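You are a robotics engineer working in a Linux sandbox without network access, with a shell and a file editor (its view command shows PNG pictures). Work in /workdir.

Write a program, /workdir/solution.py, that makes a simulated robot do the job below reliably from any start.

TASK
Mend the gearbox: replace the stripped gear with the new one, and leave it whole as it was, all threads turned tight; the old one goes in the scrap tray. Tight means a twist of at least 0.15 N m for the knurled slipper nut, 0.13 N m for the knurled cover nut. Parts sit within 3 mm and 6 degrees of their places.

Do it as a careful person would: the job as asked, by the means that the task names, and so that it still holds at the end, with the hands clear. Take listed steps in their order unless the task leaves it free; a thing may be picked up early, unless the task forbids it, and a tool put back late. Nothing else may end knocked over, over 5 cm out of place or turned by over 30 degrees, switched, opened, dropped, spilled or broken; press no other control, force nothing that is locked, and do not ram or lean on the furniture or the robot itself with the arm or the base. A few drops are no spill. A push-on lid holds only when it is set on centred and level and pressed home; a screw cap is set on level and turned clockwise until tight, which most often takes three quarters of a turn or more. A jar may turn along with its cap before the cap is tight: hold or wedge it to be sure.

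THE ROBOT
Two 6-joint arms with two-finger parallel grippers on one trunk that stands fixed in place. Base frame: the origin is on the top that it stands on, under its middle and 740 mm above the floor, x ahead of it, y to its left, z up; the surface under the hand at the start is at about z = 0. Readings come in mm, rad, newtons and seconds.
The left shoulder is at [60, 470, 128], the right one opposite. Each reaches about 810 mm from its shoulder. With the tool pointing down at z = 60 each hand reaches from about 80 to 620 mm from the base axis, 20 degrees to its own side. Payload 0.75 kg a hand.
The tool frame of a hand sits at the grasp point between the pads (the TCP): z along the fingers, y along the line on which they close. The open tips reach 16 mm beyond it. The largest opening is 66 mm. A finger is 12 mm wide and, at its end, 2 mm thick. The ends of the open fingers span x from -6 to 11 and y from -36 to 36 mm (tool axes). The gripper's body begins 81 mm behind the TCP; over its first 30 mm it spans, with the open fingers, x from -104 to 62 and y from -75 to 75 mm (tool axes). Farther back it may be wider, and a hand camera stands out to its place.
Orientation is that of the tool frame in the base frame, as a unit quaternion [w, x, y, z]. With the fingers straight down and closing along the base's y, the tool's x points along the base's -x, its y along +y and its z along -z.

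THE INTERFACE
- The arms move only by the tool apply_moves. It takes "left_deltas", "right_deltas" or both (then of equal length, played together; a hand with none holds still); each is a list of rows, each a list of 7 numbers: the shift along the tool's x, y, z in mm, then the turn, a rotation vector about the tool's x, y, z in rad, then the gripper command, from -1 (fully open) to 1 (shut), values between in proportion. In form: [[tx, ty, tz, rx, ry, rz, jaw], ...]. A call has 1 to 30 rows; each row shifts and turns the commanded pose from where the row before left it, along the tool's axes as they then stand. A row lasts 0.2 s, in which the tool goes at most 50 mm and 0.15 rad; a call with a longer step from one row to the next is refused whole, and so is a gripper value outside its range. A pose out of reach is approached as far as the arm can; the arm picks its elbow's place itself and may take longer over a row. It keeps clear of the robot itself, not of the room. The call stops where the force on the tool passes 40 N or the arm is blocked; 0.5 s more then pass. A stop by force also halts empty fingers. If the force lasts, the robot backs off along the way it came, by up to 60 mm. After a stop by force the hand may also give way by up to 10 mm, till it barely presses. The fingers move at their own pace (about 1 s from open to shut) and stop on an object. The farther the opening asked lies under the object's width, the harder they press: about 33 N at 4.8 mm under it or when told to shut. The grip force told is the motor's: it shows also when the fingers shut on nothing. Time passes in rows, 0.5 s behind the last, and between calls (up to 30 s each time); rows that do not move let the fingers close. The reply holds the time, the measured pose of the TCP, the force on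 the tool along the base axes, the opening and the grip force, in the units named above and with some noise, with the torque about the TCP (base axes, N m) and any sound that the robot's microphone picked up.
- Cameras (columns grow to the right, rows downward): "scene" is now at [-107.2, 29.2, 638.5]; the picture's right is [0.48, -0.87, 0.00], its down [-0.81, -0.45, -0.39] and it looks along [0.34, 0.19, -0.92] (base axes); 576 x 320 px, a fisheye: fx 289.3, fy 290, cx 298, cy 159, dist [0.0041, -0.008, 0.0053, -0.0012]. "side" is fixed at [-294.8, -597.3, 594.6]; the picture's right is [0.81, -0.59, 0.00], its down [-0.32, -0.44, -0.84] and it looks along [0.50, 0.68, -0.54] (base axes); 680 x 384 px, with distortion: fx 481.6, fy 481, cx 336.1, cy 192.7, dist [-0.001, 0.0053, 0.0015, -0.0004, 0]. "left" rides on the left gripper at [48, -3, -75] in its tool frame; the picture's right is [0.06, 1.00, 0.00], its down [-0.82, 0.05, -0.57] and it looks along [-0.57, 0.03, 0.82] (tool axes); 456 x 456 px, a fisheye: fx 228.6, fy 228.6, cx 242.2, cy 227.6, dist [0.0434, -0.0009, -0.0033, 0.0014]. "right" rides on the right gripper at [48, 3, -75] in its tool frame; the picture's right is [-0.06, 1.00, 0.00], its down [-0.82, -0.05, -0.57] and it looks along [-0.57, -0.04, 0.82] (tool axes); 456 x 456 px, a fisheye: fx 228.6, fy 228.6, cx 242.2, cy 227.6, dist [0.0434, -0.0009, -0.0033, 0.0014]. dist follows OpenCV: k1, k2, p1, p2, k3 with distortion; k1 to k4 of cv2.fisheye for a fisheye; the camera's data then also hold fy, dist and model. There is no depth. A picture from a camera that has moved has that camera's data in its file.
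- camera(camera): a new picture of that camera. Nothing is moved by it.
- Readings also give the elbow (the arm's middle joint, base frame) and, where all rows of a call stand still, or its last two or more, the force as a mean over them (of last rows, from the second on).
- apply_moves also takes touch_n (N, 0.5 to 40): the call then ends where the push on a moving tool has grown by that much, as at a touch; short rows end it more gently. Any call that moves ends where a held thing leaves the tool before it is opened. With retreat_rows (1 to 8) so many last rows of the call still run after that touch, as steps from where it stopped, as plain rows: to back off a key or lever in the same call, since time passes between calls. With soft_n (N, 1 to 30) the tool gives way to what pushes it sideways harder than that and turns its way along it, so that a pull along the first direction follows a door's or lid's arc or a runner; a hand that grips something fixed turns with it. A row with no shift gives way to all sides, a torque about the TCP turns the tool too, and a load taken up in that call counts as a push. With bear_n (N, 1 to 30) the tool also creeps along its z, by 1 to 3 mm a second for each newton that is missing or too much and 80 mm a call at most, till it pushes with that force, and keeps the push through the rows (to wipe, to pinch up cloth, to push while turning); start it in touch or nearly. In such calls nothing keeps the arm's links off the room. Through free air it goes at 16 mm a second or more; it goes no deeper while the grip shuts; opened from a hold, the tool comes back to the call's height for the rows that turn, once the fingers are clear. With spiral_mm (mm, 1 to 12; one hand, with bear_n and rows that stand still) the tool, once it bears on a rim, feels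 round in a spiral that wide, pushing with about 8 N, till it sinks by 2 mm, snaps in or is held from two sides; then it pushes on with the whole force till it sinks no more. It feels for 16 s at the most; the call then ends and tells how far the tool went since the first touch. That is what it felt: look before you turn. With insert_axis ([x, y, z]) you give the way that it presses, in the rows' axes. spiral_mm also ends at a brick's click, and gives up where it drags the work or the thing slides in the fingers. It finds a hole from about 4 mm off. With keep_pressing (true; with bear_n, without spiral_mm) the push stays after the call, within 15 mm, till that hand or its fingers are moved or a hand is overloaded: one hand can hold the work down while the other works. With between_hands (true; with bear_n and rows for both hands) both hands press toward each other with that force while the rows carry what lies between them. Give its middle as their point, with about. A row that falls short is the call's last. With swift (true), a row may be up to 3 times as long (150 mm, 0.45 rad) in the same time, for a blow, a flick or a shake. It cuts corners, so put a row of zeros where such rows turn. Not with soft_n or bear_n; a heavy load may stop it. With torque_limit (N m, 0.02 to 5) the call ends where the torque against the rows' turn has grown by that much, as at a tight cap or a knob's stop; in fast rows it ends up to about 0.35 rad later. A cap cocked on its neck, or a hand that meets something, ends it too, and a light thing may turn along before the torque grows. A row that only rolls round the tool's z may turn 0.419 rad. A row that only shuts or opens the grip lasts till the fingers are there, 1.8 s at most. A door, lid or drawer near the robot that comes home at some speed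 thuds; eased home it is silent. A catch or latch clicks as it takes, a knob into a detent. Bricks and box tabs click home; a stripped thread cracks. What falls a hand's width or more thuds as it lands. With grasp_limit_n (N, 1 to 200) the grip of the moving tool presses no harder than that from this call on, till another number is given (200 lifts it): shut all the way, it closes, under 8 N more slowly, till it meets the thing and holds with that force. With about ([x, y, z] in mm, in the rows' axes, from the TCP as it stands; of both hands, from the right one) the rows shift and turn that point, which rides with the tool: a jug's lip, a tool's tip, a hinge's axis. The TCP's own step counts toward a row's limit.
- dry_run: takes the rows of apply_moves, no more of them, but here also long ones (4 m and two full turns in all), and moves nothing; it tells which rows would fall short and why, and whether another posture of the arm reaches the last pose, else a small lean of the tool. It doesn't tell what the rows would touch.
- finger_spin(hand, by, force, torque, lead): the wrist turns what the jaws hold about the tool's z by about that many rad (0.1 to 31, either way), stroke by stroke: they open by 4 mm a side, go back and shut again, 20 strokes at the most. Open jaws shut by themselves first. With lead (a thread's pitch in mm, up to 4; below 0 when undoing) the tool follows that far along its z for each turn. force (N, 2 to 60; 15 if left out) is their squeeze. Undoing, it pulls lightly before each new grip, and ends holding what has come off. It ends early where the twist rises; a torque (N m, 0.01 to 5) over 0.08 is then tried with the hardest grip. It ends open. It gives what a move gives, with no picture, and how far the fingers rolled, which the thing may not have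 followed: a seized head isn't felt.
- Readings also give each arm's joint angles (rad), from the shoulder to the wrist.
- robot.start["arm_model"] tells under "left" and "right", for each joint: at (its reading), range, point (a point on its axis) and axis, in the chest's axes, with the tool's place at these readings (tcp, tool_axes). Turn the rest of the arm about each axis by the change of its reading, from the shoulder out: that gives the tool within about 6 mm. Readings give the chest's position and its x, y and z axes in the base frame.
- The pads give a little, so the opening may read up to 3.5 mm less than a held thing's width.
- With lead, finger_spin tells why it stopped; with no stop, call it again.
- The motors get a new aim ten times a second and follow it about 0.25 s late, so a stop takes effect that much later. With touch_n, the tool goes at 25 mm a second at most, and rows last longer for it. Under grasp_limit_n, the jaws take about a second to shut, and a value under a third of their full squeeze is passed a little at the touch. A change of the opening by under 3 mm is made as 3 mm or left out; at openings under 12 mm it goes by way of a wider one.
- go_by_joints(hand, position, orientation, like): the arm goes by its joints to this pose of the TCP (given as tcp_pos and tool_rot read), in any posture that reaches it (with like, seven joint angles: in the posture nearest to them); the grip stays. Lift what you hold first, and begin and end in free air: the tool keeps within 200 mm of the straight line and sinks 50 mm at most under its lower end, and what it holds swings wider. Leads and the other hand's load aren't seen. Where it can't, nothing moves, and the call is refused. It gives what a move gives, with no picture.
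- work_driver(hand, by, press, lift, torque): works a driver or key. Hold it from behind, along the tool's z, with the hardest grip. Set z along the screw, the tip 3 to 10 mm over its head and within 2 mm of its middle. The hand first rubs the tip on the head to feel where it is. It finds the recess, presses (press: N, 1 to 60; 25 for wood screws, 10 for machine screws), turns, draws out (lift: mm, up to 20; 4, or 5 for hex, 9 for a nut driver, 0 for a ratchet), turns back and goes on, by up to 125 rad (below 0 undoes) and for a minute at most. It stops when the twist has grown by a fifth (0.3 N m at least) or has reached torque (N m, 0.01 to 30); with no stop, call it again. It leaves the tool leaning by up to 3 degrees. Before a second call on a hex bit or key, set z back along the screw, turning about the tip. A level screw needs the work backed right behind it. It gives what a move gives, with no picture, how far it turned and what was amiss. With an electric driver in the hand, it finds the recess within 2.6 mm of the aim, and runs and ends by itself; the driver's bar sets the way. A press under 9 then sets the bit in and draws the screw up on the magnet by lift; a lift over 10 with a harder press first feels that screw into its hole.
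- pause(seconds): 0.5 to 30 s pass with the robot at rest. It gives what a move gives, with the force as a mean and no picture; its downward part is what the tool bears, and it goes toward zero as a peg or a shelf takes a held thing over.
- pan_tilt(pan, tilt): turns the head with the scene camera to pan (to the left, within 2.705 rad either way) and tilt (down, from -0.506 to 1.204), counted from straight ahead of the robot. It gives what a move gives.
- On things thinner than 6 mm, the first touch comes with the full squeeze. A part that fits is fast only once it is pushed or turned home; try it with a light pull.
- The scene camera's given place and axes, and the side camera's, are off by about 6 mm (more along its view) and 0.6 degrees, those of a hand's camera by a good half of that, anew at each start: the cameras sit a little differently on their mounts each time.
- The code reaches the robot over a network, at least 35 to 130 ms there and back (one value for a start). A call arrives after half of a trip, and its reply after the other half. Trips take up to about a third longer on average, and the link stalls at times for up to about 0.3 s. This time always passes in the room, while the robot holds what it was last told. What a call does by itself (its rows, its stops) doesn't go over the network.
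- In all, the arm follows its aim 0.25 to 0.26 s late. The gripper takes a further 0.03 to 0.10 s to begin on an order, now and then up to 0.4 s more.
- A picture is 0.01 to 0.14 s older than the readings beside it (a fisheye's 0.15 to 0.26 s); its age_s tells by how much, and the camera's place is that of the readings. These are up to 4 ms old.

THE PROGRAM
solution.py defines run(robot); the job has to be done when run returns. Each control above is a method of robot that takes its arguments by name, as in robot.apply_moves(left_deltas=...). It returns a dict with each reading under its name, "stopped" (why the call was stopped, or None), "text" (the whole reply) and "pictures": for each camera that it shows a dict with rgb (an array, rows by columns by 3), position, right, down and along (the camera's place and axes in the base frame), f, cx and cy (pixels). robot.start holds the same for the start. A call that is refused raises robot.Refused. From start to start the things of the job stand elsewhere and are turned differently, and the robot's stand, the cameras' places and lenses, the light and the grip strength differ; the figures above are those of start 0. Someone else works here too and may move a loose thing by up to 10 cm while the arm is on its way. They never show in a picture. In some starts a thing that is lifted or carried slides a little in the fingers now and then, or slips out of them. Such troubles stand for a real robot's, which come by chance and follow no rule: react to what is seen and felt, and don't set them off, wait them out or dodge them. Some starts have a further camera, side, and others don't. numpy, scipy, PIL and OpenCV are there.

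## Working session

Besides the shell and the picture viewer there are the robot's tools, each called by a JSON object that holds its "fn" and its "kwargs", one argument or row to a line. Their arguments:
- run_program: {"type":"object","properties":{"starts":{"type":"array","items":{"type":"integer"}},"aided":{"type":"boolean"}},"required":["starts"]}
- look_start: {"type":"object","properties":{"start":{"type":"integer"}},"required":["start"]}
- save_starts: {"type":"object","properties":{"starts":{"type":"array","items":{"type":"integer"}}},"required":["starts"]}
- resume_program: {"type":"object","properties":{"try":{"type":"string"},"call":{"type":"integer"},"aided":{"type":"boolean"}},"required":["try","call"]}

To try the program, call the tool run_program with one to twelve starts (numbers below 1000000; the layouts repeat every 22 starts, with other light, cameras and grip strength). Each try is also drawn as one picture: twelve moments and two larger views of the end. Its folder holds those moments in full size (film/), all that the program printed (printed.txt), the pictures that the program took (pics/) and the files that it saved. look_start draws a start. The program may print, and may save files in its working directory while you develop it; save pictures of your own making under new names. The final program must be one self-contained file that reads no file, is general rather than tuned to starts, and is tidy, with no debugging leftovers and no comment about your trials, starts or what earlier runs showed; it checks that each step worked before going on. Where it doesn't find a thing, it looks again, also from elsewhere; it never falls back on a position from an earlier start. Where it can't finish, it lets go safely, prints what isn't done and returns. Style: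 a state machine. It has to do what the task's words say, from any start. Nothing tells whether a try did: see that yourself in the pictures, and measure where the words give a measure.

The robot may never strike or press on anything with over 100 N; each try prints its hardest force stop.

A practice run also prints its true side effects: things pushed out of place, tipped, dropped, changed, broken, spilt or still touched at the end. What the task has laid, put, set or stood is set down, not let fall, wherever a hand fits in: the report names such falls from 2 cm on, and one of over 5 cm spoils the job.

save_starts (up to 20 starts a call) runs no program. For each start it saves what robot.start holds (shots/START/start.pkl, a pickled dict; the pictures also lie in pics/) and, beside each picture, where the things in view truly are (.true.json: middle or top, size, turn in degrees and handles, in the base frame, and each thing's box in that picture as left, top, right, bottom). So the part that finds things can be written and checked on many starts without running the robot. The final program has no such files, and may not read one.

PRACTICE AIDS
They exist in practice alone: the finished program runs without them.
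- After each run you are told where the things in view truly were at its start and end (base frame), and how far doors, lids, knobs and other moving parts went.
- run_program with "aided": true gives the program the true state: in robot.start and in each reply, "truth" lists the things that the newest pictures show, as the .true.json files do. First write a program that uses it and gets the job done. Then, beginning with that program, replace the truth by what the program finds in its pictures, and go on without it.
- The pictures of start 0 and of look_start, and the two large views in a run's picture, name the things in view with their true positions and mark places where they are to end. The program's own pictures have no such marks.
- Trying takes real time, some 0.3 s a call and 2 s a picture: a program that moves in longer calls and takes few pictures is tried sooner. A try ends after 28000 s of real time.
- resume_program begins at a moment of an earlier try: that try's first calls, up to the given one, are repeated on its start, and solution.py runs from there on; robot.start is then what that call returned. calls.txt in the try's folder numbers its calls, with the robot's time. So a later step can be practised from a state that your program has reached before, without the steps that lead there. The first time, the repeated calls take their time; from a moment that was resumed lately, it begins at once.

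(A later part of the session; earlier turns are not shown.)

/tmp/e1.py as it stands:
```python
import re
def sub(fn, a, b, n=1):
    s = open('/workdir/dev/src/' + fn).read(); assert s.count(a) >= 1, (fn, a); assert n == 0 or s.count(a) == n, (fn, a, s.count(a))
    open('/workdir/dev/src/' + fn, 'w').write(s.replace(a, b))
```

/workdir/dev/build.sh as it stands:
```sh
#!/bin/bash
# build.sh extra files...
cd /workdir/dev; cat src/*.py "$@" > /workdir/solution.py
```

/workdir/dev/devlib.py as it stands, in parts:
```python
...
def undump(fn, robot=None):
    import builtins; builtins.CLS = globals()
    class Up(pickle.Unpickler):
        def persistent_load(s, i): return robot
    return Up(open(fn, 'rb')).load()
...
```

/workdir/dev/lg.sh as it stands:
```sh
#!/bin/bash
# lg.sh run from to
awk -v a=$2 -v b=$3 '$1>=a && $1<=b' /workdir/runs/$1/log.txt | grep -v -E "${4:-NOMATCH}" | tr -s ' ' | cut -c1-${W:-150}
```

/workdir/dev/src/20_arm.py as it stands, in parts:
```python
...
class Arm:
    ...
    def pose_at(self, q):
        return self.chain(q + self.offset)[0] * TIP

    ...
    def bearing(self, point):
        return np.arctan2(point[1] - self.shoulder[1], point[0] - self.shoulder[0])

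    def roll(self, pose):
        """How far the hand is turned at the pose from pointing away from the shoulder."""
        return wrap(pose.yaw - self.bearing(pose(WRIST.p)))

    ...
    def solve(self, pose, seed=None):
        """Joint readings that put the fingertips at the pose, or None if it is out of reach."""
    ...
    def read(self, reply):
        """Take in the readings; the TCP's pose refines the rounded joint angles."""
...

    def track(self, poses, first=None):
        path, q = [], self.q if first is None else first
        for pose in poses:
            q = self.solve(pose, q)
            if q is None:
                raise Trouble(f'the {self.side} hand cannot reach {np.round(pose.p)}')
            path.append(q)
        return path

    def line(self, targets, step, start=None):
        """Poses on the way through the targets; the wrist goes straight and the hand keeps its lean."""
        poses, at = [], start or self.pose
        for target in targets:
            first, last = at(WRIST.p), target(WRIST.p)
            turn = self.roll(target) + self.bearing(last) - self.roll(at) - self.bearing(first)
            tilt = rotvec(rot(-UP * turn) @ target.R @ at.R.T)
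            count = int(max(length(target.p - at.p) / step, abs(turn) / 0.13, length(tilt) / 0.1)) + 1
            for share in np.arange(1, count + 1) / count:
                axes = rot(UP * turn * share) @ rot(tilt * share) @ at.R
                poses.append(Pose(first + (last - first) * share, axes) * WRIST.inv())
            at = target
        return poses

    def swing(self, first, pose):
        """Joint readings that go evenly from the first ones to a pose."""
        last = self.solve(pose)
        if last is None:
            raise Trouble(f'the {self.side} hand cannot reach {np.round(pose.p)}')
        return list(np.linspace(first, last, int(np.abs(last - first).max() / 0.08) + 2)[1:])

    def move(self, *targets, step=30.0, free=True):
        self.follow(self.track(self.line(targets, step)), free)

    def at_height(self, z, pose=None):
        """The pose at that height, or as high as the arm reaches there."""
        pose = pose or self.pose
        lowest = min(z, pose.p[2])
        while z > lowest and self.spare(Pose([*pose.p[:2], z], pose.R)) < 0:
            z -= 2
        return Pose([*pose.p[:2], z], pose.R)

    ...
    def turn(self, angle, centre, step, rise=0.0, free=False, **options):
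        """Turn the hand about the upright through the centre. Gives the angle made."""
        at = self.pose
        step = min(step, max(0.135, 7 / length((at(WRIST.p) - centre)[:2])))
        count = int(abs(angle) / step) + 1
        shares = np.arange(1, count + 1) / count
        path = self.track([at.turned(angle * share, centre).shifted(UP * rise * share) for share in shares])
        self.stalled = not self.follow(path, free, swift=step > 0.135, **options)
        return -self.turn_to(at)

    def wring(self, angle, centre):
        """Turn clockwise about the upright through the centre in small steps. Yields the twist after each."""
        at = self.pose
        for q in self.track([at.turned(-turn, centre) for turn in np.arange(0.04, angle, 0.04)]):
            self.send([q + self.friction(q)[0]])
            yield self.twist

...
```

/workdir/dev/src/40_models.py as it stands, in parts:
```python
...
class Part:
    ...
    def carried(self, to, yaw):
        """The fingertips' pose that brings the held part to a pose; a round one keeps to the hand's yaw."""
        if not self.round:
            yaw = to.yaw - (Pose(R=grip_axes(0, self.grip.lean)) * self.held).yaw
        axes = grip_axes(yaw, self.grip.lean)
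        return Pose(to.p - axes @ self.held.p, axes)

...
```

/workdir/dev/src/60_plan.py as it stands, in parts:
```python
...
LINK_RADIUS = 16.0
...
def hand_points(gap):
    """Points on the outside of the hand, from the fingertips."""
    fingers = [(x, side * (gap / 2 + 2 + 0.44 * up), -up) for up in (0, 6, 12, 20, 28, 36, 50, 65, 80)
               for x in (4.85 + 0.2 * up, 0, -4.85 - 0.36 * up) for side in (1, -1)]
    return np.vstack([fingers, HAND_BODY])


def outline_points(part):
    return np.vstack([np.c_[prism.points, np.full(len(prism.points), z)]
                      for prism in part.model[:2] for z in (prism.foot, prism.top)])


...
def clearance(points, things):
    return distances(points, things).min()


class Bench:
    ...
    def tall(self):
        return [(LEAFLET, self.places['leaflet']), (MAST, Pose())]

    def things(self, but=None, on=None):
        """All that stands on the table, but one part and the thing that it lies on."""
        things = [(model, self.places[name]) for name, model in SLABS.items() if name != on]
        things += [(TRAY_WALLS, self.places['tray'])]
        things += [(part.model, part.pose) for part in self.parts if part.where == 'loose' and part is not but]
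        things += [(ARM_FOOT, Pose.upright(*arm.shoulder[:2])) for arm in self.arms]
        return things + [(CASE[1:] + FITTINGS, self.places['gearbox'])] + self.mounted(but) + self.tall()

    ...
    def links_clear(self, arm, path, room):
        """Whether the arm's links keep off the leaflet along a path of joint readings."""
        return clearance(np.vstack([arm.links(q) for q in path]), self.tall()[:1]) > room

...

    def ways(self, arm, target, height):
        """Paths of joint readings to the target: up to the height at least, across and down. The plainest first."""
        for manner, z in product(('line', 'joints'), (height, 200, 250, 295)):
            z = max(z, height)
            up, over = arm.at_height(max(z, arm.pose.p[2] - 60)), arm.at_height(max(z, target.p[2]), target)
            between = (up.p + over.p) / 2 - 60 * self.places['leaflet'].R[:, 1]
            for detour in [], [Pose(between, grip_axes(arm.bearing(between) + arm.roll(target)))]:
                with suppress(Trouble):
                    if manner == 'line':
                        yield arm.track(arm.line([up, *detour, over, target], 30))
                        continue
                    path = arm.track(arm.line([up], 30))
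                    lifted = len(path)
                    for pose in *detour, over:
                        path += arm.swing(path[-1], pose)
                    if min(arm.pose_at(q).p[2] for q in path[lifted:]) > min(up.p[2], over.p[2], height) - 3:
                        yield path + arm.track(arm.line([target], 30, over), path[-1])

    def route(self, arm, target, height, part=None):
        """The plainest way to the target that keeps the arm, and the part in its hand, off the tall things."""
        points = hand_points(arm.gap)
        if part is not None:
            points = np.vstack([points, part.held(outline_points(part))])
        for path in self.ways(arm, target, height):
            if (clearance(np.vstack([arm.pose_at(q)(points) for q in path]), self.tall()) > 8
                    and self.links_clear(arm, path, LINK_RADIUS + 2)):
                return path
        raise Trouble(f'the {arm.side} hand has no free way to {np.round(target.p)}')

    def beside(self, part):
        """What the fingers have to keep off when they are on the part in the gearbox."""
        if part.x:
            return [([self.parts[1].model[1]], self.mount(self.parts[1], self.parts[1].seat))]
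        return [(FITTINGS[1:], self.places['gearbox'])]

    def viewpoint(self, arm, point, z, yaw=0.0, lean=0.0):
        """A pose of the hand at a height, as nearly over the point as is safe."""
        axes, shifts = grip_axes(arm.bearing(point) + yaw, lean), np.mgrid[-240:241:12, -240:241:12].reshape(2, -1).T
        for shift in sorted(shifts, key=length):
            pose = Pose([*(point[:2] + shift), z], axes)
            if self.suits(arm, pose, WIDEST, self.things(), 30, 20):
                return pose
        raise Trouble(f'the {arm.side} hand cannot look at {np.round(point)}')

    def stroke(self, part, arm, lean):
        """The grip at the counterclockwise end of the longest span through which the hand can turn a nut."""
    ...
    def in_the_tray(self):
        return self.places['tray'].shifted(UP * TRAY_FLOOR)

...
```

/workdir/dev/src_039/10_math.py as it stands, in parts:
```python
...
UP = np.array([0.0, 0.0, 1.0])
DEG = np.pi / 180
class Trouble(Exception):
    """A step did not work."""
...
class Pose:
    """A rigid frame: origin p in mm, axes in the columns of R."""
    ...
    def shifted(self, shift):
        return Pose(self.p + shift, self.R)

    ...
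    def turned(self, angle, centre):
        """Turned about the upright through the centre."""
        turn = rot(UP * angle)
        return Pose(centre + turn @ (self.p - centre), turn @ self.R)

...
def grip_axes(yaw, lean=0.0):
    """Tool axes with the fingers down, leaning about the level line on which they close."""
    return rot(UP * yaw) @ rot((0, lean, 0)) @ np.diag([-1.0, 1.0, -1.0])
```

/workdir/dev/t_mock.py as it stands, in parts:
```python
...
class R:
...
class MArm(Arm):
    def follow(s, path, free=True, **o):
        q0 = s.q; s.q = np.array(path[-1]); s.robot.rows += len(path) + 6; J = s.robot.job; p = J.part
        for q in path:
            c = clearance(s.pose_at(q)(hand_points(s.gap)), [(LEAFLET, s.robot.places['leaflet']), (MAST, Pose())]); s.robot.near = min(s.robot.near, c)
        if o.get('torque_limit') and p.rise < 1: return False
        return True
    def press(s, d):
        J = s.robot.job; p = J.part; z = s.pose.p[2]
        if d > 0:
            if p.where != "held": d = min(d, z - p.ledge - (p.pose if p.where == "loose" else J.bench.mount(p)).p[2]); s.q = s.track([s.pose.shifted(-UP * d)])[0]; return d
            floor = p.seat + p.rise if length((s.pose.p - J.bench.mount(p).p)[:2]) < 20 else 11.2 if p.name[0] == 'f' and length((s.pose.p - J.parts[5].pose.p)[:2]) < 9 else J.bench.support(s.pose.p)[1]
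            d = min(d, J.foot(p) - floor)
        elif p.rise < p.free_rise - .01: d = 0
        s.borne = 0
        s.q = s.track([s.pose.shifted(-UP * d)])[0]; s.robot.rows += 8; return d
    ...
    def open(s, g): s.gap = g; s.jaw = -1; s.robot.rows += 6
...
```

```bash
cd /workdir/dev; python - <<'E'
exec(open('/tmp/e1.py').read())
P = '60_plan.py'
s = open('/workdir/dev/src/' + P).read()
old = s[s.index('    def ways(self'):s.index('    def beside(self')]
sub(P, old, '''    def route(self, arm, target, height, part=None):
        """Joint readings that lead to the target: up to the height at least, across and down.

        The hand crosses on a line; where the wrist cannot follow that, the arm swings by its joints.
        """
        points = hand_points(arm.gap)
        if part is not None:
            points = np.vstack([points, part.held(outline_points(part))])

        def room(path, things):
            return clearance(np.vstack([arm.pose_at(q)(points) for q in path]), things)
        for swings, z, detour in product((False, True), (height, 200, 250, 295), (False, True)):
            z = max(z, height)
            stops = [arm.at_height(max(z, arm.pose.p[2] - 60)), arm.at_height(max(z, target.p[2]), target)]
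            if detour:
                between = (stops[0].p + stops[1].p) / 2 - 60 * self.places['leaflet'].R[:, 1]
                stops.insert(1, Pose(between, grip_axes(arm.bearing(between) + arm.roll(target))))
            with suppress(Trouble):
                path = arm.track(arm.line(stops[:1], 30))
                across = arm.swing(stops[1:], path[-1]) if swings else arm.track(arm.line(stops[1:], 30, stops[0]), path[-1])
                path += across + arm.track(arm.line([target], 30, stops[-1]), across[-1])
                if (room(path, self.tall()) > 8 and self.links_clear(arm, path, LINK_RADIUS + 2)
                        and (not swings or room(across, self.things()) > 8)):
                    return path
        raise Trouble(f'the {arm.side} hand has no free way to {np.round(target.p)}')

''')
sub(P, '''                across = arm.swing(stops[1:], path[-1]) if swings else arm.track(arm.line(stops[1:], 30, stops[0]), path[-1])
''', '''                if swings:
                    across = arm.swing(stops[1:], path[-1])
                else:
                    across = arm.track(arm.line(stops[1:], 30, stops[0]), path[-1])
''')
A = '20_arm.py'
s = open('/workdir/dev/src/' + A).read()
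old = s[s.index('    def swing(self'):s.index('    def move(self')]
sub(A, old, '''    def swing(self, poses, first):
        """Joint readings that change evenly from the first ones, through those of the poses."""
        path = [first]
        for q in (self.track([pose], None)[0] for pose in poses):
            path += list(np.linspace(path[-1], q, int(np.abs(q - path[-1]).max() / 0.08) + 2)[1:])
        return path[1:]

''')
s = open('/workdir/dev/src/' + A).read()
old = s[s.index('    def track(self'):s.index('    def line(self')]
sub(A, old, '''    def track(self, poses, q):
        """Joint readings for the poses, each near the ones before and the first near q, if it is given."""
        path = []
        for pose in poses:
            q = self.solve(pose, q)
            if q is None:
                raise Trouble(f'the {self.side} hand cannot reach {np.round(pose.p)}')
            path.append(q)
        return path

''')
sub(A, 'self.follow(self.track(self.line(targets, step)), free)', 'self.follow(self.track(self.line(targets, step), self.q), free)')
sub(A, '''        path = self.track([at.turned(angle * share, centre).shifted(UP * rise * share) for share in shares])
        self.stalled = not self.follow(path, free''', '''        poses = [at.turned(angle * share, centre).shifted(UP * rise * share) for share in shares]
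        self.stalled = not self.follow(self.track(poses, self.q), free''')
sub(A, 'for turn in np.arange(0.04, angle, 0.04)]):', 'for turn in np.arange(0.04, angle, 0.04)], self.q):')
sub(P, 'arm.track(arm.line(stops[:1], 30))', 'arm.track(arm.line(stops[:1], 30), arm.q)')
E
sed -i 's/s.track(\[s.pose.shifted(-UP \* d)\])/s.track([s.pose.shifted(-UP * d)], s.q)/g' t_mock.py
cat > /tmp/q.py <<'E'
exec(open('lib.py').read())
J = undump('/workdir/runs/039_start35/ck/0672_set_down.pkl'); b, arm, part = J.bench, J.arm, J.part
spot = b.in_the_tray()
for yaw in (-100, -85, 5):
    target = part.carried(spot.shifted(UP * 130), yaw * DEG)
    try: path = b.route(arm, target, 155, part); P = np.array([[*arm.pose_at(q).p, arm.pose_at(q).tilt / DEG] for q in path]); print(yaw, round(arm.roll(target), 2), len(path), P.min(0), P.max(0))
    except Trouble as e: print(yaw, e)
E
python /tmp/q.py; grep -n "track(" src/*.py | cut -c1-140;  OMP_NUM_THREADS=1 python t_mock.py 14 17 6 13 | grep -o "|.*"
```

```text
-100 -0.91 30 [299.44 -57.62 138.45  28.64] [432.55 181.16 155.    29.  ]
-85 -0.68 49 [421.73 -56.37 138.45   5.12] [437.34 180.67 188.    29.  ]
5 0.62 16 [405.09 -56.37 138.45  28.64] [431.03 178.64 155.    29.  ]
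src/20_arm.py:177:    def track(self, poses, q):
src/20_arm.py:204:        for q in (self.track([pose], None)[0] for pose in poses):
src/20_arm.py:209:        self.follow(self.track(self.line(targets, step), self.q), free)
src/20_arm.py:249:        self.stalled = not self.follow(self.track(poses, self.q), free, swift=step > 0.135, **options)
src/20_arm.py:255:        for q in self.track([at.turned(-turn, centre) for turn in np.arange(0.04, angle, 0.04)], self.q):
src/60_plan.py:123:                path = arm.track(arm.line(stops[:1], 30), arm.q)
src/60_plan.py:127:                    across = arm.track(arm.line(stops[1:], 30, stops[0]), path[-1])
src/60_plan.py:128:                path += across + arm.track(arm.line([target], 30, stops[-1]), across[-1])
| 1168s 140pics near 9 cpu 17
| 1604s 182pics near 12 cpu 42
| 1583s 189pics near 16 cpu 18
| 1757s 214pics near 17 cpu 7
```

```bash
cd /workdir/dev; ./build.sh devlib.py harness.py; python -c "import ast;ast.parse(open('/workdir/solution.py').read())"
```

```text
(no output)
```

{"fn": "run_program", "kwargs": {
  "starts": [35,55,38,111,113,115,120,122,124,125,128,129],
  "aided": true
}}

```text
start 35: the program ran to its end; ended at 2433 s after 1463 calls; force stops 0; side effects: none; picture: runs/040_start35/film.png
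truly, at the start (base frame, mm): gearbox case middle [427.0, -59.0, 65.0], turned 117.0 degrees; new gear middle [411.0, -364.0, 12.0], turned 95.0 degrees; clutch cover middle [417.0, -39.0, 102.0], turned 117.0 degrees; knurled cover nut middle [401.0, -6.0, 105.0], turned 117.0 degrees; scrap tray top [436.0, 178.0, 4.0], turned 120.0 degrees; leaflet middle [176.0, -67.0, 133.0], turned 94.0 degrees; scrap tray middle [436.0, 178.0, 14.0], turned 120.0 degrees; ribbed board middle [406.0, -316.0, 7.0], turned 95.0 degrees
truly, at the end (base frame, mm): gearbox case middle [425.0, -59.0, 65.0], turned 119.0 degrees; new gear middle [423.0, -56.0, 80.0], turned 151.0 degrees; clutch cover middle [416.0, -38.0, 102.0], turned 119.0 degrees; knurled cover nut middle [397.0, -7.0, 105.0], turned -67.0 degrees; stripped gear middle [436.0, 176.0, 10.0], turned 38.0 degrees; scrap tray top [437.0, 176.0, 4.0], turned 120.0 degrees; ribbed board middle [407.0, -316.0, 7.0], turned 95.0 degrees; sensor plug middle [265.0, -585.0, 6.0], turned -90.0 degrees; sensor plug middle [265.0, -627.0, 6.0], turned -90.0 degrees; scrap tray middle [437.0, 176.0, 14.0], turned 120.0 degrees; sensor lead middle [162.0, -606.0, 3.0]; leaflet middle [176.0, -67.0, 133.0], turned 94.0 degrees; blue phase plug middle [268.0, -671.0, 6.0], turned -90.0 degrees; blue phase plug middle [268.0, -713.0, 6.0], turned -90.0 degrees; blue phase lead middle [162.0, -692.0, 3.0]
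unscrew (slipper nut): stopped in row 9 (right hand): the held thing left the tool; the commanded pose is now the measured one
unscrew (slipper nut): stopped in row 7 (right hand): the held thing left the tool; the commanded pose is now the measured one
pick up (spring): it is not where it was
screw on (slipper nut): the fingers are 0 mm apart on it
The gear is replaced, both nuts are tight and the old gear lies in the scrap tray.
END 1463 calls 2433 s, cpu 46 ['sli 0.25', 'cov 0.26']

start 55: the program ran to its end; ended at 1847 s after 978 calls; force stops 0; side effects: none; picture: runs/040_start55/film.png
truly, at the start (base frame, mm): gearbox case middle [383.0, -10.0, 65.0], turned 72.0 degrees; new gear middle [395.0, -380.0, 12.0], turned 86.0 degrees; clutch cover middle [390.0, 11.0, 102.0], turned 72.0 degrees; knurled cover nut middle [402.0, 46.0, 105.0], turned 72.0 degrees; scrap tray top [420.0, 199.0, 4.0], turned 74.0 degrees; leaflet middle [174.0, -138.0, 133.0], turned 89.0 degrees; scrap tray middle [420.0, 199.0, 14.0], turned 74.0 degrees; ribbed board middle [398.0, -332.0, 7.0], turned 86.0 degrees
truly, at the end (base frame, mm): gearbox case middle [381.0, -8.0, 65.0], turned 74.0 degrees; new gear middle [382.0, -5.0, 80.0], turned 147.0 degrees; clutch cover middle [386.0, 14.0, 102.0], turned 73.0 degrees; knurled cover nut middle [397.0, 49.0, 105.0], turned -25.0 degrees; stripped gear middle [420.0, 195.0, 10.0], turned 84.0 degrees; scrap tray top [418.0, 196.0, 4.0], turned 74.0 degrees; ribbed board middle [400.0, -332.0, 7.0], turned 86.0 degrees; sensor plug middle [265.0, -585.0, 6.0], turned -90.0 degrees; leaflet middle [172.0, -137.0, 133.0], turned 89.0 degrees; scrap tray middle [418.0, 196.0, 14.0], turned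 74.0 degrees; sensor plug middle [265.0, -627.0, 6.0], turned -90.0 degrees; sensor lead middle [161.0, -606.0, 3.0]; blue phase plug middle [268.0, -671.0, 6.0], turned -90.0 degrees; blue phase plug middle [268.0, -713.0, 6.0], turned -90.0 degrees; blue phase lead middle [162.0, -692.0, 3.0]
screw on (cover nut): the gearbox is not where it was
The gear is replaced, both nuts are tight and the old gear lies in the scrap tray.
END 978 calls 1847 s, cpu 42 ['sli 0.28', 'cov 0.25']

start 38: the program ran to its end; ended at 1438 s after 771 calls; force stops 0; side effects: none; picture: runs/040_start38/film.png
truly, at the start (base frame, mm): gearbox case middle [162.0, 63.0, 65.0], turned -68.0 degrees; new gear middle [179.0, 323.0, 12.0], turned -89.0 degrees; clutch cover middle [170.0, 42.0, 102.0], turned -68.0 degrees; knurled cover nut middle [184.0, 8.0, 105.0], turned -68.0 degrees; scrap tray top [141.0, -206.0, 4.0], turned -103.0 degrees; leaflet middle [423.0, 18.0, 133.0], turned -91.0 degrees; ribbed board middle [180.0, 275.0, 7.0], turned -89.0 degrees; scrap tray middle [141.0, -206.0, 14.0], turned -103.0 degrees
truly, at the end (base frame, mm): gearbox case middle [161.0, 63.0, 65.0], turned -68.0 degrees; new gear middle [162.0, 60.0, 80.0], turned -44.0 degrees; clutch cover middle [171.0, 43.0, 102.0], turned -68.0 degrees; knurled cover nut middle [184.0, 8.0, 105.0], turned -142.0 degrees; stripped gear middle [140.0, -205.0, 10.0], turned -45.0 degrees; scrap tray top [141.0, -200.0, 4.0], turned -103.0 degrees; sensor plug middle [285.0, 535.0, 6.0], turned 90.0 degrees; ribbed board middle [179.0, 274.0, 7.0], turned -88.0 degrees; sensor plug middle [285.0, 577.0, 6.0], turned 90.0 degrees; sensor lead middle [388.0, 556.0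, 3.0]; blue phase plug middle [282.0, 621.0, 6.0], turned 90.0 degrees; scrap tray middle [141.0, -200.0, 14.0], turned -103.0 degrees; blue phase plug middle [282.0, 663.0, 6.0], turned 90.0 degrees; blue phase lead middle [388.0, 642.0, 3.0]; leaflet middle [423.0, 18.0, 133.0], turned -91.0 degrees
The gear is replaced, both nuts are tight and the old gear lies in the scrap tray.
END 771 calls 1438 s, cpu 32 ['sli 0.26', 'cov 0.26']

start 111: the program ran to its end; ended at 1318 s after 691 calls; force stops 0; side effects: none; picture: runs/040_start111/film.png
truly, at the start (base frame, mm): gearbox case middle [201.0, 67.0, 65.0], turned -101.0 degrees; new gear middle [121.0, 309.0, 12.0], turned -76.0 degrees; clutch cover middle [197.0, 45.0, 102.0], turned -101.0 degrees; knurled cover nut middle [190.0, 9.0, 105.0], turned -101.0 degrees; scrap tray top [180.0, -191.0, 4.0], turned -65.0 degrees; leaflet middle [396.0, 21.0, 133.0], turned -95.0 degrees; scrap tray middle [180.0, -191.0, 14.0], turned -65.0 degrees; ribbed board middle [133.0, 262.0, 7.0], turned -76.0 degrees; sensor plug middle [284.0, 535.0, 6.0], turned 90.0 degrees
truly, at the end (base frame, mm): gearbox case middle [200.0, 67.0, 65.0], turned -101.0 degrees; new gear middle [200.0, 64.0, 80.0], turned -112.0 degrees; clutch cover middle [197.0, 44.0, 102.0], turned -102.0 degrees; knurled cover nut middle [189.0, 9.0, 105.0], turned 174.0 degrees; stripped gear middle [179.0, -189.0, 10.0], turned -8.0 degrees; scrap tray top [178.0, -187.0, 4.0], turned -65.0 degrees; sensor plug middle [284.0, 535.0, 6.0], turned 90.0 degrees; sensor plug middle [284.0, 577.0, 6.0], turned 90.0 degrees; ribbed board middle [133.0, 263.0, 7.0], turned -76.0 degrees; sensor lead middle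 [388.0, 556.0, 3.0]; scrap tray middle [178.0, -187.0, 14.0], turned -65.0 degrees; blue phase plug middle [282.0, 621.0, 6.0], turned 90.0 degrees; blue phase plug middle [282.0, 663.0, 6.0], turned 90.0 degrees; blue phase lead middle [388.0, 643.0, 3.0]; leaflet middle [396.0, 21.0, 133.0], turned -95.0 degrees
The gear is replaced, both nuts are tight and the old gear lies in the scrap tray.
END 691 calls 1318 s, cpu 31 ['sli 0.27', 'cov 0.26']

start 113: the program ran to its end; ended at 1492 s after 803 calls; force stops 0; side effects: none; picture: runs/040_start113/film.png
truly, at the start (base frame, mm): gearbox case middle [182.0, 32.0, 65.0], turned -101.0 degrees; new gear middle [115.0, 300.0, 12.0], turned -89.0 degrees; clutch cover middle [178.0, 10.0, 102.0], turned -101.0 degrees; knurled cover nut middle [171.0, -26.0, 105.0], turned -101.0 degrees; scrap tray top [135.0, -229.0, 4.0], turned -112.0 degrees; leaflet middle [361.0, -29.0, 133.0], turned -89.0 degrees; scrap tray middle [135.0, -229.0, 14.0], turned -112.0 degrees; ribbed board middle [116.0, 252.0, 7.0], turned -89.0 degrees
truly, at the end (base frame, mm): gearbox case middle [182.0, 31.0, 65.0], turned -101.0 degrees; new gear middle [182.0, 29.0, 80.0], turned -103.0 degrees; spring collar middle [182.0, 29.0, 117.0], turned -123.0 degrees; clutch cover middle [179.0, 10.0, 102.0], turned -101.0 degrees; knurled slipper nut middle [182.0, 28.0, 126.0], turned -130.0 degrees; knurled cover nut middle [171.0, -27.0, 105.0], turned -99.0 degrees; stripped gear middle [139.0, -228.0, 10.0], turned 75.0 degrees; scrap tray top [139.0, -225.0, 4.0], turned -112.0 degrees; sensor plug middle [235.0, 485.0, 6.0], turned 90.0 degrees; sensor lead middle [338.0, 506.0, 3.0];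 sensor plug middle [235.0, 527.0, 6.0], turned 90.0 degrees; blue phase plug middle [232.0, 571.0, 6.0], turned 90.0 degrees; scrap tray middle [139.0, -225.0, 14.0], turned -112.0 degrees; blue phase lead middle [338.0, 592.0, 3.0]; ribbed board middle [116.0, 252.0, 7.0], turned -89.0 degrees; blue phase plug middle [232.0, 613.0, 6.0], turned 90.0 degrees
The gear is replaced, both nuts are tight and the old gear lies in the scrap tray.
END 803 calls 1492 s, cpu 34 ['sli 0.26', 'cov 0.30']

start 115: the program ran to its end; ended at 1443 s after 794 calls; force stops 0; side effects: none; picture: runs/040_start115/film.png
truly, at the start (base frame, mm): gearbox case middle [390.0, -72.0, 65.0], turned 114.0 degrees; new gear middle [403.0, -373.0, 12.0], turned 94.0 degrees; clutch cover middle [381.0, -52.0, 102.0], turned 114.0 degrees; knurled cover nut middle [366.0, -18.0, 105.0], turned 114.0 degrees; scrap tray top [362.0, 215.0, 4.0], turned 77.0 degrees; scrap tray middle [362.0, 215.0, 14.0], turned 77.0 degrees; leaflet middle [173.0, -110.0, 133.0], turned 88.0 degrees; ribbed board middle [400.0, -325.0, 7.0], turned 94.0 degrees
truly, at the end (base frame, mm): gearbox case middle [382.0, -73.0, 65.0], turned 120.0 degrees; new gear middle [380.0, -70.0, 80.0], turned -162.0 degrees; clutch cover middle [370.0, -55.0, 102.0], turned 120.0 degrees; knurled cover nut middle [352.0, -22.0, 105.0], turned 11.0 degrees; stripped gear middle [362.0, 211.0, 10.0], turned 154.0 degrees; scrap tray top [360.0, 210.0, 4.0], turned 77.0 degrees; ribbed board middle [399.0, -326.0, 7.0], turned 93.0 degrees; scrap tray middle [360.0, 210.0, 14.0], turned 77.0 degrees; sensor plug middle [265.0, -585.0, 6.0], turned -90.0 degrees; leaflet middle [173.0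, -110.0, 133.0], turned 88.0 degrees; sensor plug middle [265.0, -627.0, 6.0], turned -90.0 degrees; sensor lead middle [161.0, -606.0, 3.0]; blue phase plug middle [268.0, -671.0, 6.0], turned -90.0 degrees; blue phase plug middle [268.0, -713.0, 6.0], turned -90.0 degrees; blue phase lead middle [162.0, -692.0, 3.0]
The gear is replaced, both nuts are tight and the old gear lies in the scrap tray.
END 794 calls 1443 s, cpu 37 ['sli 0.26', 'cov 0.27']

start 120: the program ran to its end; ended at 1492 s after 748 calls; force stops 0; side effects: none; picture: runs/040_start120/film.png
truly, at the start (base frame, mm): gearbox case middle [192.0, -12.0, 65.0], turned -61.0 degrees; new gear middle [171.0, 240.0, 12.0], turned -85.0 degrees; clutch cover middle [203.0, -31.0, 102.0], turned -61.0 degrees; knurled cover nut middle [221.0, -64.0, 105.0], turned -61.0 degrees; scrap tray top [216.0, -298.0, 4.0], turned -111.0 degrees; leaflet middle [431.0, -66.0, 133.0], turned -94.0 degrees; scrap tray middle [216.0, -298.0, 14.0], turned -111.0 degrees; ribbed board middle [175.0, 192.0, 7.0], turned -85.0 degrees
truly, at the end (base frame, mm): gearbox case middle [192.0, -13.0, 65.0], turned -61.0 degrees; new gear middle [193.0, -15.0, 80.0], turned -82.0 degrees; friction disc middle [193.0, -15.0, 88.0], turned 127.0 degrees; pressure plate middle [194.0, -15.0, 95.0], turned -68.0 degrees; spring collar middle [194.0, -15.0, 117.0], turned -66.0 degrees; clutch cover middle [202.0, -32.0, 102.0], turned -60.0 degrees; knurled cover nut middle [220.0, -64.0, 105.0], turned 154.0 degrees; stripped gear middle [215.0, -298.0, 10.0], turned -26.0 degrees; scrap tray top [216.0, -294.0, 4.0], turned -111.0 degrees; sensor plug middle [285.0, 435.0, 6.0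], turned 90.0 degrees; sensor plug middle [285.0, 477.0, 6.0], turned 90.0 degrees; scrap tray middle [216.0, -294.0, 14.0], turned -111.0 degrees; sensor lead middle [388.0, 456.0, 3.0]; blue phase plug middle [282.0, 521.0, 6.0], turned 90.0 degrees; blue phase plug middle [282.0, 563.0, 6.0], turned 90.0 degrees; blue phase lead middle [388.0, 542.0, 3.0]
set down (collar): it is not where it was
take off (friction disc): stopped in row 6 (right hand): the held thing left the tool; the commanded pose is now the measured one
pick up (pressure plate): it is not where it was
pick up (spring): it is not where it was
The gear is replaced, both nuts are tight and the old gear lies in the scrap tray.
END 748 calls 1492 s, cpu 37 ['sli 0.27', 'cov 0.25']

start 122: the program ran to its end; ended at 1394 s after 702 calls; force stops 0; side effects: none; picture: runs/040_start122/film.png
truly, at the start (base frame, mm): gearbox case middle [194.0, -41.0, 65.0], turned -98.0 degrees; new gear middle [122.0, 297.0, 12.0], turned -90.0 degrees; clutch cover middle [190.0, -63.0, 102.0], turned -98.0 degrees; knurled cover nut middle [185.0, -100.0, 105.0], turned -98.0 degrees; scrap tray top [157.0, -236.0, 4.0], turned -83.0 degrees; sensor lead middle [338.0, 506.0, 3.0]; blue phase lead middle [338.0, 592.0, 3.0]; sensor plug middle [235.0, 485.0, 6.0], turned 90.0 degrees; sensor plug middle [235.0, 527.0, 6.0], turned 90.0 degrees; blue phase plug middle [232.0, 571.0, 6.0], turned 90.0 degrees; leaflet middle [380.0, -19.0, 133.0], turned -91.0 degrees; blue phase plug middle [232.0, 613.0, 6.0], turned 90.0 degrees; scrap tray middle [157.0, -236.0, 14.0], turned -83.0 degrees; wiring chart middle [549.0, 820.0, 133.0], turned -90.0 degrees; motor test rig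 middle [320.0, 820.0, 27.0], turned -90.0 degrees; ribbed board middle [122.0, 249.0, 7.0], turned -90.0 degrees
truly, at the end (base frame, mm): gearbox case middle [193.0, -44.0, 65.0], turned -99.0 degrees; new gear middle [193.0, -47.0, 80.0], turned -162.0 degrees; clutch cover middle [189.0, -67.0, 102.0], turned -98.0 degrees; knurled cover nut middle [184.0, -103.0, 105.0], turned 180.0 degrees; stripped gear middle [156.0, -234.0, 10.0], turned -37.0 degrees; scrap tray top [156.0, -232.0, 4.0], turned -83.0 degrees; sensor plug middle [235.0, 485.0, 6.0], turned 90.0 degrees; sensor lead middle [338.0, 506.0, 3.0]; sensor plug middle [235.0, 527.0, 6.0], turned 90.0 degrees; blue phase plug middle [232.0, 571.0, 6.0], turned 90.0 degrees; scrap tray middle [156.0, -232.0, 14.0], turned -83.0 degrees; blue phase lead middle [338.0, 592.0, 3.0]; ribbed board middle [123.0, 248.0, 7.0], turned -90.0 degrees; blue phase plug middle [232.0, 613.0, 6.0], turned 90.0 degrees; leaflet middle [380.0, -19.0, 133.0], turned -91.0 degrees
put on (slipper nut): it sits askew in the fingers
The gear is replaced, both nuts are tight and the old gear lies in the scrap tray.
END 702 calls 1394 s, cpu 37 ['sli 0.26', 'cov 0.26']

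start 124: the program ran to its end; ended at 1465 s after 716 calls; force stops 0; side effects: none; picture: runs/040_start124/film.png
truly, at the start (base frame, mm): gearbox case middle [183.0, 59.0, 65.0], turned -55.0 degrees; new gear middle [144.0, 320.0, 12.0], turned -82.0 degrees; clutch cover middle [195.0, 40.0, 102.0], turned -55.0 degrees; knurled cover nut middle [216.0, 10.0, 105.0], turned -55.0 degrees; scrap tray top [201.0, -241.0, 4.0], turned -85.0 degrees; leaflet middle [417.0, 81.0, 133.0], turned -83.0 degrees; scrap tray middle [201.0, -241.0, 14.0], turned -85.0 degrees; ribbed board middle [151.0, 273.0, 7.0], turned -82.0 degrees; sensor plug middle [284.0, 535.0, 6.0], turned 90.0 degrees
truly, at the end (base frame, mm): gearbox case middle [183.0, 59.0, 65.0], turned -55.0 degrees; new gear middle [184.0, 56.0, 80.0], turned -76.0 degrees; clutch cover middle [196.0, 42.0, 102.0], turned -56.0 degrees; knurled cover nut middle [217.0, 11.0, 105.0], turned -168.0 degrees; stripped gear middle [198.0, -237.0, 10.0], turned -18.0 degrees; scrap tray top [200.0, -235.0, 4.0], turned -85.0 degrees; sensor plug middle [284.0, 535.0, 6.0], turned 90.0 degrees; scrap tray middle [200.0, -235.0, 14.0], turned -85.0 degrees; ribbed board middle [152.0, 273.0, 7.0], turned -82.0 degrees; sensor plug middle [284.0, 577.0, 6.0], turned 90.0 degrees; sensor lead middle [388.0, 556.0, 3.0]; blue phase plug middle [282.0, 621.0, 6.0], turned 90.0 degrees; leaflet middle [417.0, 81.0, 133.0], turned -83.0 degrees; blue phase plug middle [282.0, 663.0, 6.0], turned 90.0 degrees; blue phase lead middle [388.0, 643.0, 3.0]
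take off (friction disc): the fingers are 46 mm apart on it
The gear is replaced, both nuts are tight and the old gear lies in the scrap tray.
END 716 calls 1465 s, cpu 65 ['sli 0.25', 'cov 0.24']

start 125: the program ran to its end; ended at 1399 s after 744 calls; force stops 0; side effects: none; picture: runs/040_start125/film.png
truly, at the start (base frame, mm): gearbox case middle [175.0, 32.0, 65.0], turned -100.0 degrees; new gear middle [123.0, 292.0, 12.0], turned -89.0 degrees; clutch cover middle [171.0, 11.0, 102.0], turned -100.0 degrees; knurled cover nut middle [165.0, -26.0, 105.0], turned -100.0 degrees; scrap tray top [181.0, -259.0, 4.0], turned -87.0 degrees; leaflet middle [375.0, -37.0, 133.0], turned -84.0 degrees; scrap tray middle [181.0, -259.0, 14.0], turned -87.0 degrees; ribbed board middle [124.0, 244.0, 7.0], turned -89.0 degrees
truly, at the end (base frame, mm): gearbox case middle [175.0, 32.0, 65.0], turned -100.0 degrees; new gear middle [174.0, 29.0, 80.0], turned -88.0 degrees; clutch cover middle [170.0, 11.0, 102.0], turned -100.0 degrees; knurled cover nut middle [207.0, -98.0, 7.0], turned -80.0 degrees; stripped gear middle [179.0, -256.0, 10.0], turned -44.0 degrees; scrap tray top [180.0, -253.0, 4.0], turned -87.0 degrees; sensor plug middle [235.0, 485.0, 6.0], turned 90.0 degrees; sensor lead middle [338.0, 506.0, 3.0]; sensor plug middle [235.0, 527.0, 6.0], turned 90.0 degrees; scrap tray middle [180.0, -253.0, 14.0], turned -87.0 degrees; blue phase plug middle [232.0, 571.0, 6.0], turned 90.0 degrees; blue phase lead middle [338.0, 592.0, 3.0]; ribbed board middle [125.0, 245.0, 7.0], turned -89.0 degrees; blue phase plug middle [232.0, 613.0, 6.0], turned 90.0 degrees; leaflet middle [375.0, -37.0, 133.0], turned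 -84.0 degrees
put on (cover nut): the gearbox is not where it was
put on (cover nut): the gearbox is not where it was
put on (cover nut): the gearbox is not where it was
put on (cover nut): the gearbox is not where it was
put on (cover nut): the gearbox is not where it was
Not done: the cover nut is not tight.
END 744 calls 1399 s, cpu 54 ['sli 0.27']

start 128: the program ran to its end; ended at 1378 s after 706 calls; force stops 0; side effects: none; picture: runs/040_start128/film.png
truly, at the start (base frame, mm): gearbox case middle [168.0, 19.0, 65.0], turned -63.0 degrees; new gear middle [181.0, 316.0, 12.0], turned -87.0 degrees; clutch cover middle [178.0, -1.0, 102.0], turned -63.0 degrees; knurled cover nut middle [195.0, -34.0, 105.0], turned -63.0 degrees; scrap tray top [165.0, -236.0, 4.0], turned -101.0 degrees; leaflet middle [419.0, 81.0, 133.0], turned -92.0 degrees; scrap tray middle [165.0, -236.0, 14.0], turned -101.0 degrees; ribbed board middle [184.0, 268.0, 7.0], turned -87.0 degrees
truly, at the end (base frame, mm): gearbox case middle [167.0, 19.0, 65.0], turned -63.0 degrees; new gear middle [169.0, 16.0, 80.0], turned -35.0 degrees; friction disc middle [279.0, 292.0, 13.0], turned -90.0 degrees; pressure plate middle [285.0, 290.0, 6.0], turned 158.0 degrees; slipper spring middle [281.0, 237.0, 7.0], turned -153.0 degrees; spring collar middle [281.0, 198.0, 4.0], turned -157.0 degrees; clutch cover middle [262.0, 98.0, 36.0], turned 71.0 degrees; knurled slipper nut middle [198.0, 140.0, 6.0], turned -50.0 degrees; knurled cover nut middle [198.0, -128.0, 7.0], turned -70.0 degrees; stripped gear middle [164.0, -233.0, 10.0], turned -39.0 degrees; scrap tray top [165.0, -231.0, 4.0], turned -101.0 degrees; sensor plug middle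 [284.0, 535.0, 6.0], turned 90.0 degrees; ribbed board middle [183.0, 268.0, 7.0], turned -87.0 degrees; sensor plug middle [284.0, 577.0, 6.0], turned 90.0 degrees; sensor lead middle [388.0, 556.0, 3.0]; scrap tray middle [165.0, -231.0, 14.0], turned -101.0 degrees
pick up (friction disc): it is not where it was
pick up (friction disc): it is not where it was
pick up (friction disc): it is not where it was
put on (friction disc): it sits askew in the fingers
put on (friction disc): it sits askew in the fingers
put on (friction disc): it sits askew in the fingers
put on (friction disc): it sits askew in the fingers
put on (friction disc): it sits askew in the fingers
Not done: the cover nut is not tight.
Not done: the cover is not in place.
Not done: the slipper nut is not tight.
Not done: the collar is not in place.
Not done: the spring is not in place.
Not done: the pressure plate is not in place.
Not done: the friction disc is not in place.
END 706 calls 1378 s, cpu 44 []

start 129: the program ran to its end; ended at 1676 s after 943 calls; force stops 0; side effects: none; picture: runs/040_start129/film.png
truly, at the start (base frame, mm): gearbox case middle [191.0, 9.0, 65.0], turned -123.0 degrees; new gear middle [181.0, 304.0, 12.0], turned -88.0 degrees; clutch cover middle [179.0, -10.0, 102.0], turned -123.0 degrees; knurled cover nut middle [159.0, -41.0, 105.0], turned -123.0 degrees; scrap tray top [145.0, -249.0, 4.0], turned -106.0 degrees; leaflet middle [429.0, 42.0, 133.0], turned -92.0 degrees; scrap tray middle [145.0, -249.0, 14.0], turned -106.0 degrees; ribbed board middle [183.0, 256.0, 7.0], turned -88.0 degrees
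truly, at the end (base frame, mm): gearbox case middle [189.0, 9.0, 65.0], turned -124.0 degrees; new gear middle [188.0, 7.0, 80.0], turned -159.0 degrees; clutch cover middle [177.0, -11.0, 102.0], turned -125.0 degrees; knurled cover nut middle [156.0, -40.0, 105.0], turned 25.0 degrees; stripped gear middle [141.0, -246.0, 10.0], turned 54.0 degrees; scrap tray top [145.0, -245.0, 4.0], turned -106.0 degrees; sensor plug middle [284.0, 535.0, 6.0], turned 90.0 degrees; ribbed board middle [184.0, 256.0, 7.0], turned -88.0 degrees; sensor plug middle [284.0, 577.0, 6.0], turned 90.0 degrees; scrap tray middle [145.0, -245.0, 14.0], turned -106.0 degrees; sensor lead middle [388.0, 556.0, 3.0]; blue phase plug middle [282.0, 621.0, 6.0], turned 90.0 degrees; blue phase plug middle [282.0, 663.0, 6.0], turned 90.0 degrees; blue phase lead middle [388.0, 643.0, 3.0]; leaflet middle [429.0, 42.0, 133.0], turned -92.0 degrees
The gear is replaced, both nuts are tight and the old gear lies in the scrap tray.
END 943 calls 1676 s, cpu 36 ['sli 0.25', 'cov 0.27']
```

```bash
cd /workdir/dev; grep -n "== put_on cover t" ../runs/040_start125/log.txt; W=170 ./lg.sh 040_start125 672 745 | head -70
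```

```text
391: 673 == put_on cover t=1239
 673 held 53/67 54/67 [0.2 0.4 0.2] [-0.5 0.3 52.4] tilt 1.9 gap 32.2 foot 19.0 T[266, 223] y-10 t0 z[19.0, 91.0]
 673 grip left [90.0 0.0 0.0] onward False
 673 == put_on cover t=1239
 675 held 57/68 [0.1 0.2 0.2] [-0.4 0.5 52.7] tilt 0.8 gap 32.2 foot 142.2 T[169, 13] y-101 t1 z[142.0, 215.0]
 675 box 36/55 36/55 [0.0 -0.1 0.4] z0.0 T[175, 32] y-100 t
 677 held 56/67 [-0.4 -0.0 -0.4] [-0.8 0.5 52.3] tilt 1.2 gap 32.2 foot 109.6 T[171, 10] y-100 t0 z[109.0, 182.0]
 677 box 49/69 49/69 [0.3 -0.2 0.1] z-0.0 T[175, 32] y-100 t
 680 press 7.0 -> 6.2 foot 96.7 off [0.5 1.2] [-0.5, 3.1, -2.3]
 681 press 7.0 -> 7.2 foot 89.5 off [0.6 1.5] [1.6, -7.3, 1.6]
 686 press 7.0 -> 4.8 foot 79.9 off [0.5 1.3] [-0.3, -0.1, -1.4]
 687 press 7.0 -> 4.8 foot 75.1 off [0.2 2.1] [-0.5, 0.9, -1.7]
 688 press 7.0 -> 4.9 foot 70.2 off [-0.4 2.4] [0.7, -5.2, -0.2]
 689 press 7.0 -> 1.7 foot 68.5 off [-0.4 2.7] [-2.1, 6.0, -0.4]
 690 press 5.5 -> 0.8 foot 67.7 off [-0.1 2.8] [1.0, -1.4, 3.0]
 693 box 60/81 60/81 [-1.7 0.2 -1.4] z0.0 T[175, 32] y-100 t
 693 tint [212. 207. 209.5] 0.006
 693 rise 48/78 49/78 54/78 56/78 5.8 T[170, 11] y-100 t0 z[66.0, 138.0]
 693 == pick_up cover nut t=1276
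 697 tint [ 47. 105.5 202.5] 0.011
 697 loose 46/46 [0.0 0.1 0.0] [179.0 -113.2 0.0] T[179, -111] y-59 t0 z[0.0, 13.0]
 699 tint [ 35.5 87. 176. ] 0.008
 699 loose 44/46 [0.3 -0.1 0.0] [179.3 -113.3 0.0] T[179, -111] y-59 t0 z[0.0, 13.0]
 701 grasp felt 0.0 miss [0.2 -0.4 0.3 -0.1 0.0 -0.0] gap 18.6 33.1
 703 held 34/37 [0.1 -0.1 0.0] [-3.5 0.0 5.0] tilt 0.2 gap 18.6 foot 20.3 T[178, -112] y-60 t0 z[21.0, 34.0]
 703 grip right [155.1 9.0 2.3] onward False
 703 == put_on cover nut t=1297
 705 held 34/37 [-0.0 0.1 -0.0] [-3.5 0.1 5.0] tilt 0.5 gap 18.6 foot 144.2 T[162, -27] y42 t1 z[145.0, 158.0]
 705 ! sight_gearbox the gearbox is not where it was [(11, 28), (10, 28)]
 705 TROUBLE the gearbox is not where it was
 705 == recover cover nut t=1303
 707 == look_round cover nut t=1306
 710 == put_on cover nut t=1311
 712 held 34/37 [0.0 0.1 0.0] [-3.5 0.2 5.0] tilt 0.4 gap 18.6 foot 143.0 T[161, -28] y42 t1 z[144.0, 157.0]
 712 ! sight_gearbox the gearbox is not where it was [(9, 26), (10, 26)]
 712 TROUBLE the gearbox is not where it was
 712 == recover cover nut t=1321
 714 == look_round cover nut t=1323
 717 == put_on cover nut t=1329
 719 held 33/37 [0.1 -0.1 0.0] [-3.4 0.1 5.0] tilt 0.3 gap 18.6 foot 145.2 T[162, -26] y42 t1 z[146.0, 160.0]
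 719 ! sight_gearbox the gearbox is not where it was [(9, 27), (9, 27)]
 719 TROUBLE the gearbox is not where it was
 719 == recover cover nut t=1338
 721 == look_round cover nut t=1341
 724 == put_on cover nut t=1347
 726 held 34/36 [0.3 -0.0 0.1] [-3.0 0.1 5.1] tilt 0.1 gap 18.6 foot 145.1 T[162, -26] y41 t1 z[145.0, 158.0]
 726 ! sight_gearbox the gearbox is not where it was [(8, 28), (8, 28)]
 726 TROUBLE the gearbox is not where it was
 726 == recover cover nut t=1356
 728 == look_round cover nut t=1359
 731 == put_on cover nut t=1365
 733 held 35/37 [0.2 -0.0 0.0] [-2.8 0.1 5.1] tilt 0.6 gap 18.6 foot 147.4 T[166, -25] y41 t1 z[147.0, 160.0]
 733 ! sight_gearbox the gearbox is not where it was [(11, 29), (11, 29)]
 733 TROUBLE the gearbox is not where it was
 733 == give_up cover nut t=1374
 733 == recover cover nut t=1374
 735 == set_down cover nut t=1377
 737 held 35/38 [-0.1 -0.2 -0.0] [-3.0 -0.2 5.1] tilt 0.8 gap 18.6 foot 26.7 T[208, -97] y-80 t0 z[26.0, 39.0]
 739 press 5.0 -> 5.0 foot 1.9 off [45.5 -73.7] [-3.1, -5.5, -0.5]
 740 press 5.0 -> 0.9 foot 1.0 off [45.2 -73.7] [-2.3, -5.6, 3.0]
 743 tint [ 35. 82.5 167. ] 0.005
 743 loose 44/46 [0.0 -0.2 0.0] [207.3 -99.6 0.0] T[207, -98] y-80 t0 z[0.0, 13.0]
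```

```bash
cd /workdir/dev; grep -n "== .* friction disc" ../runs/040_start128/log.txt | head -3; W=170 ./lg.sh 040_start128 440 620 tint | grep -v "box " | sed -n '/set_down pressure plate/,$p' | sed '/take_off stripped/,/pick_up friction/d' | head -90
```

```text
189: 374 == take_off friction disc t=733
195: 383 == set_down friction disc t=753
241: 446 == pick_up friction disc t=874
```

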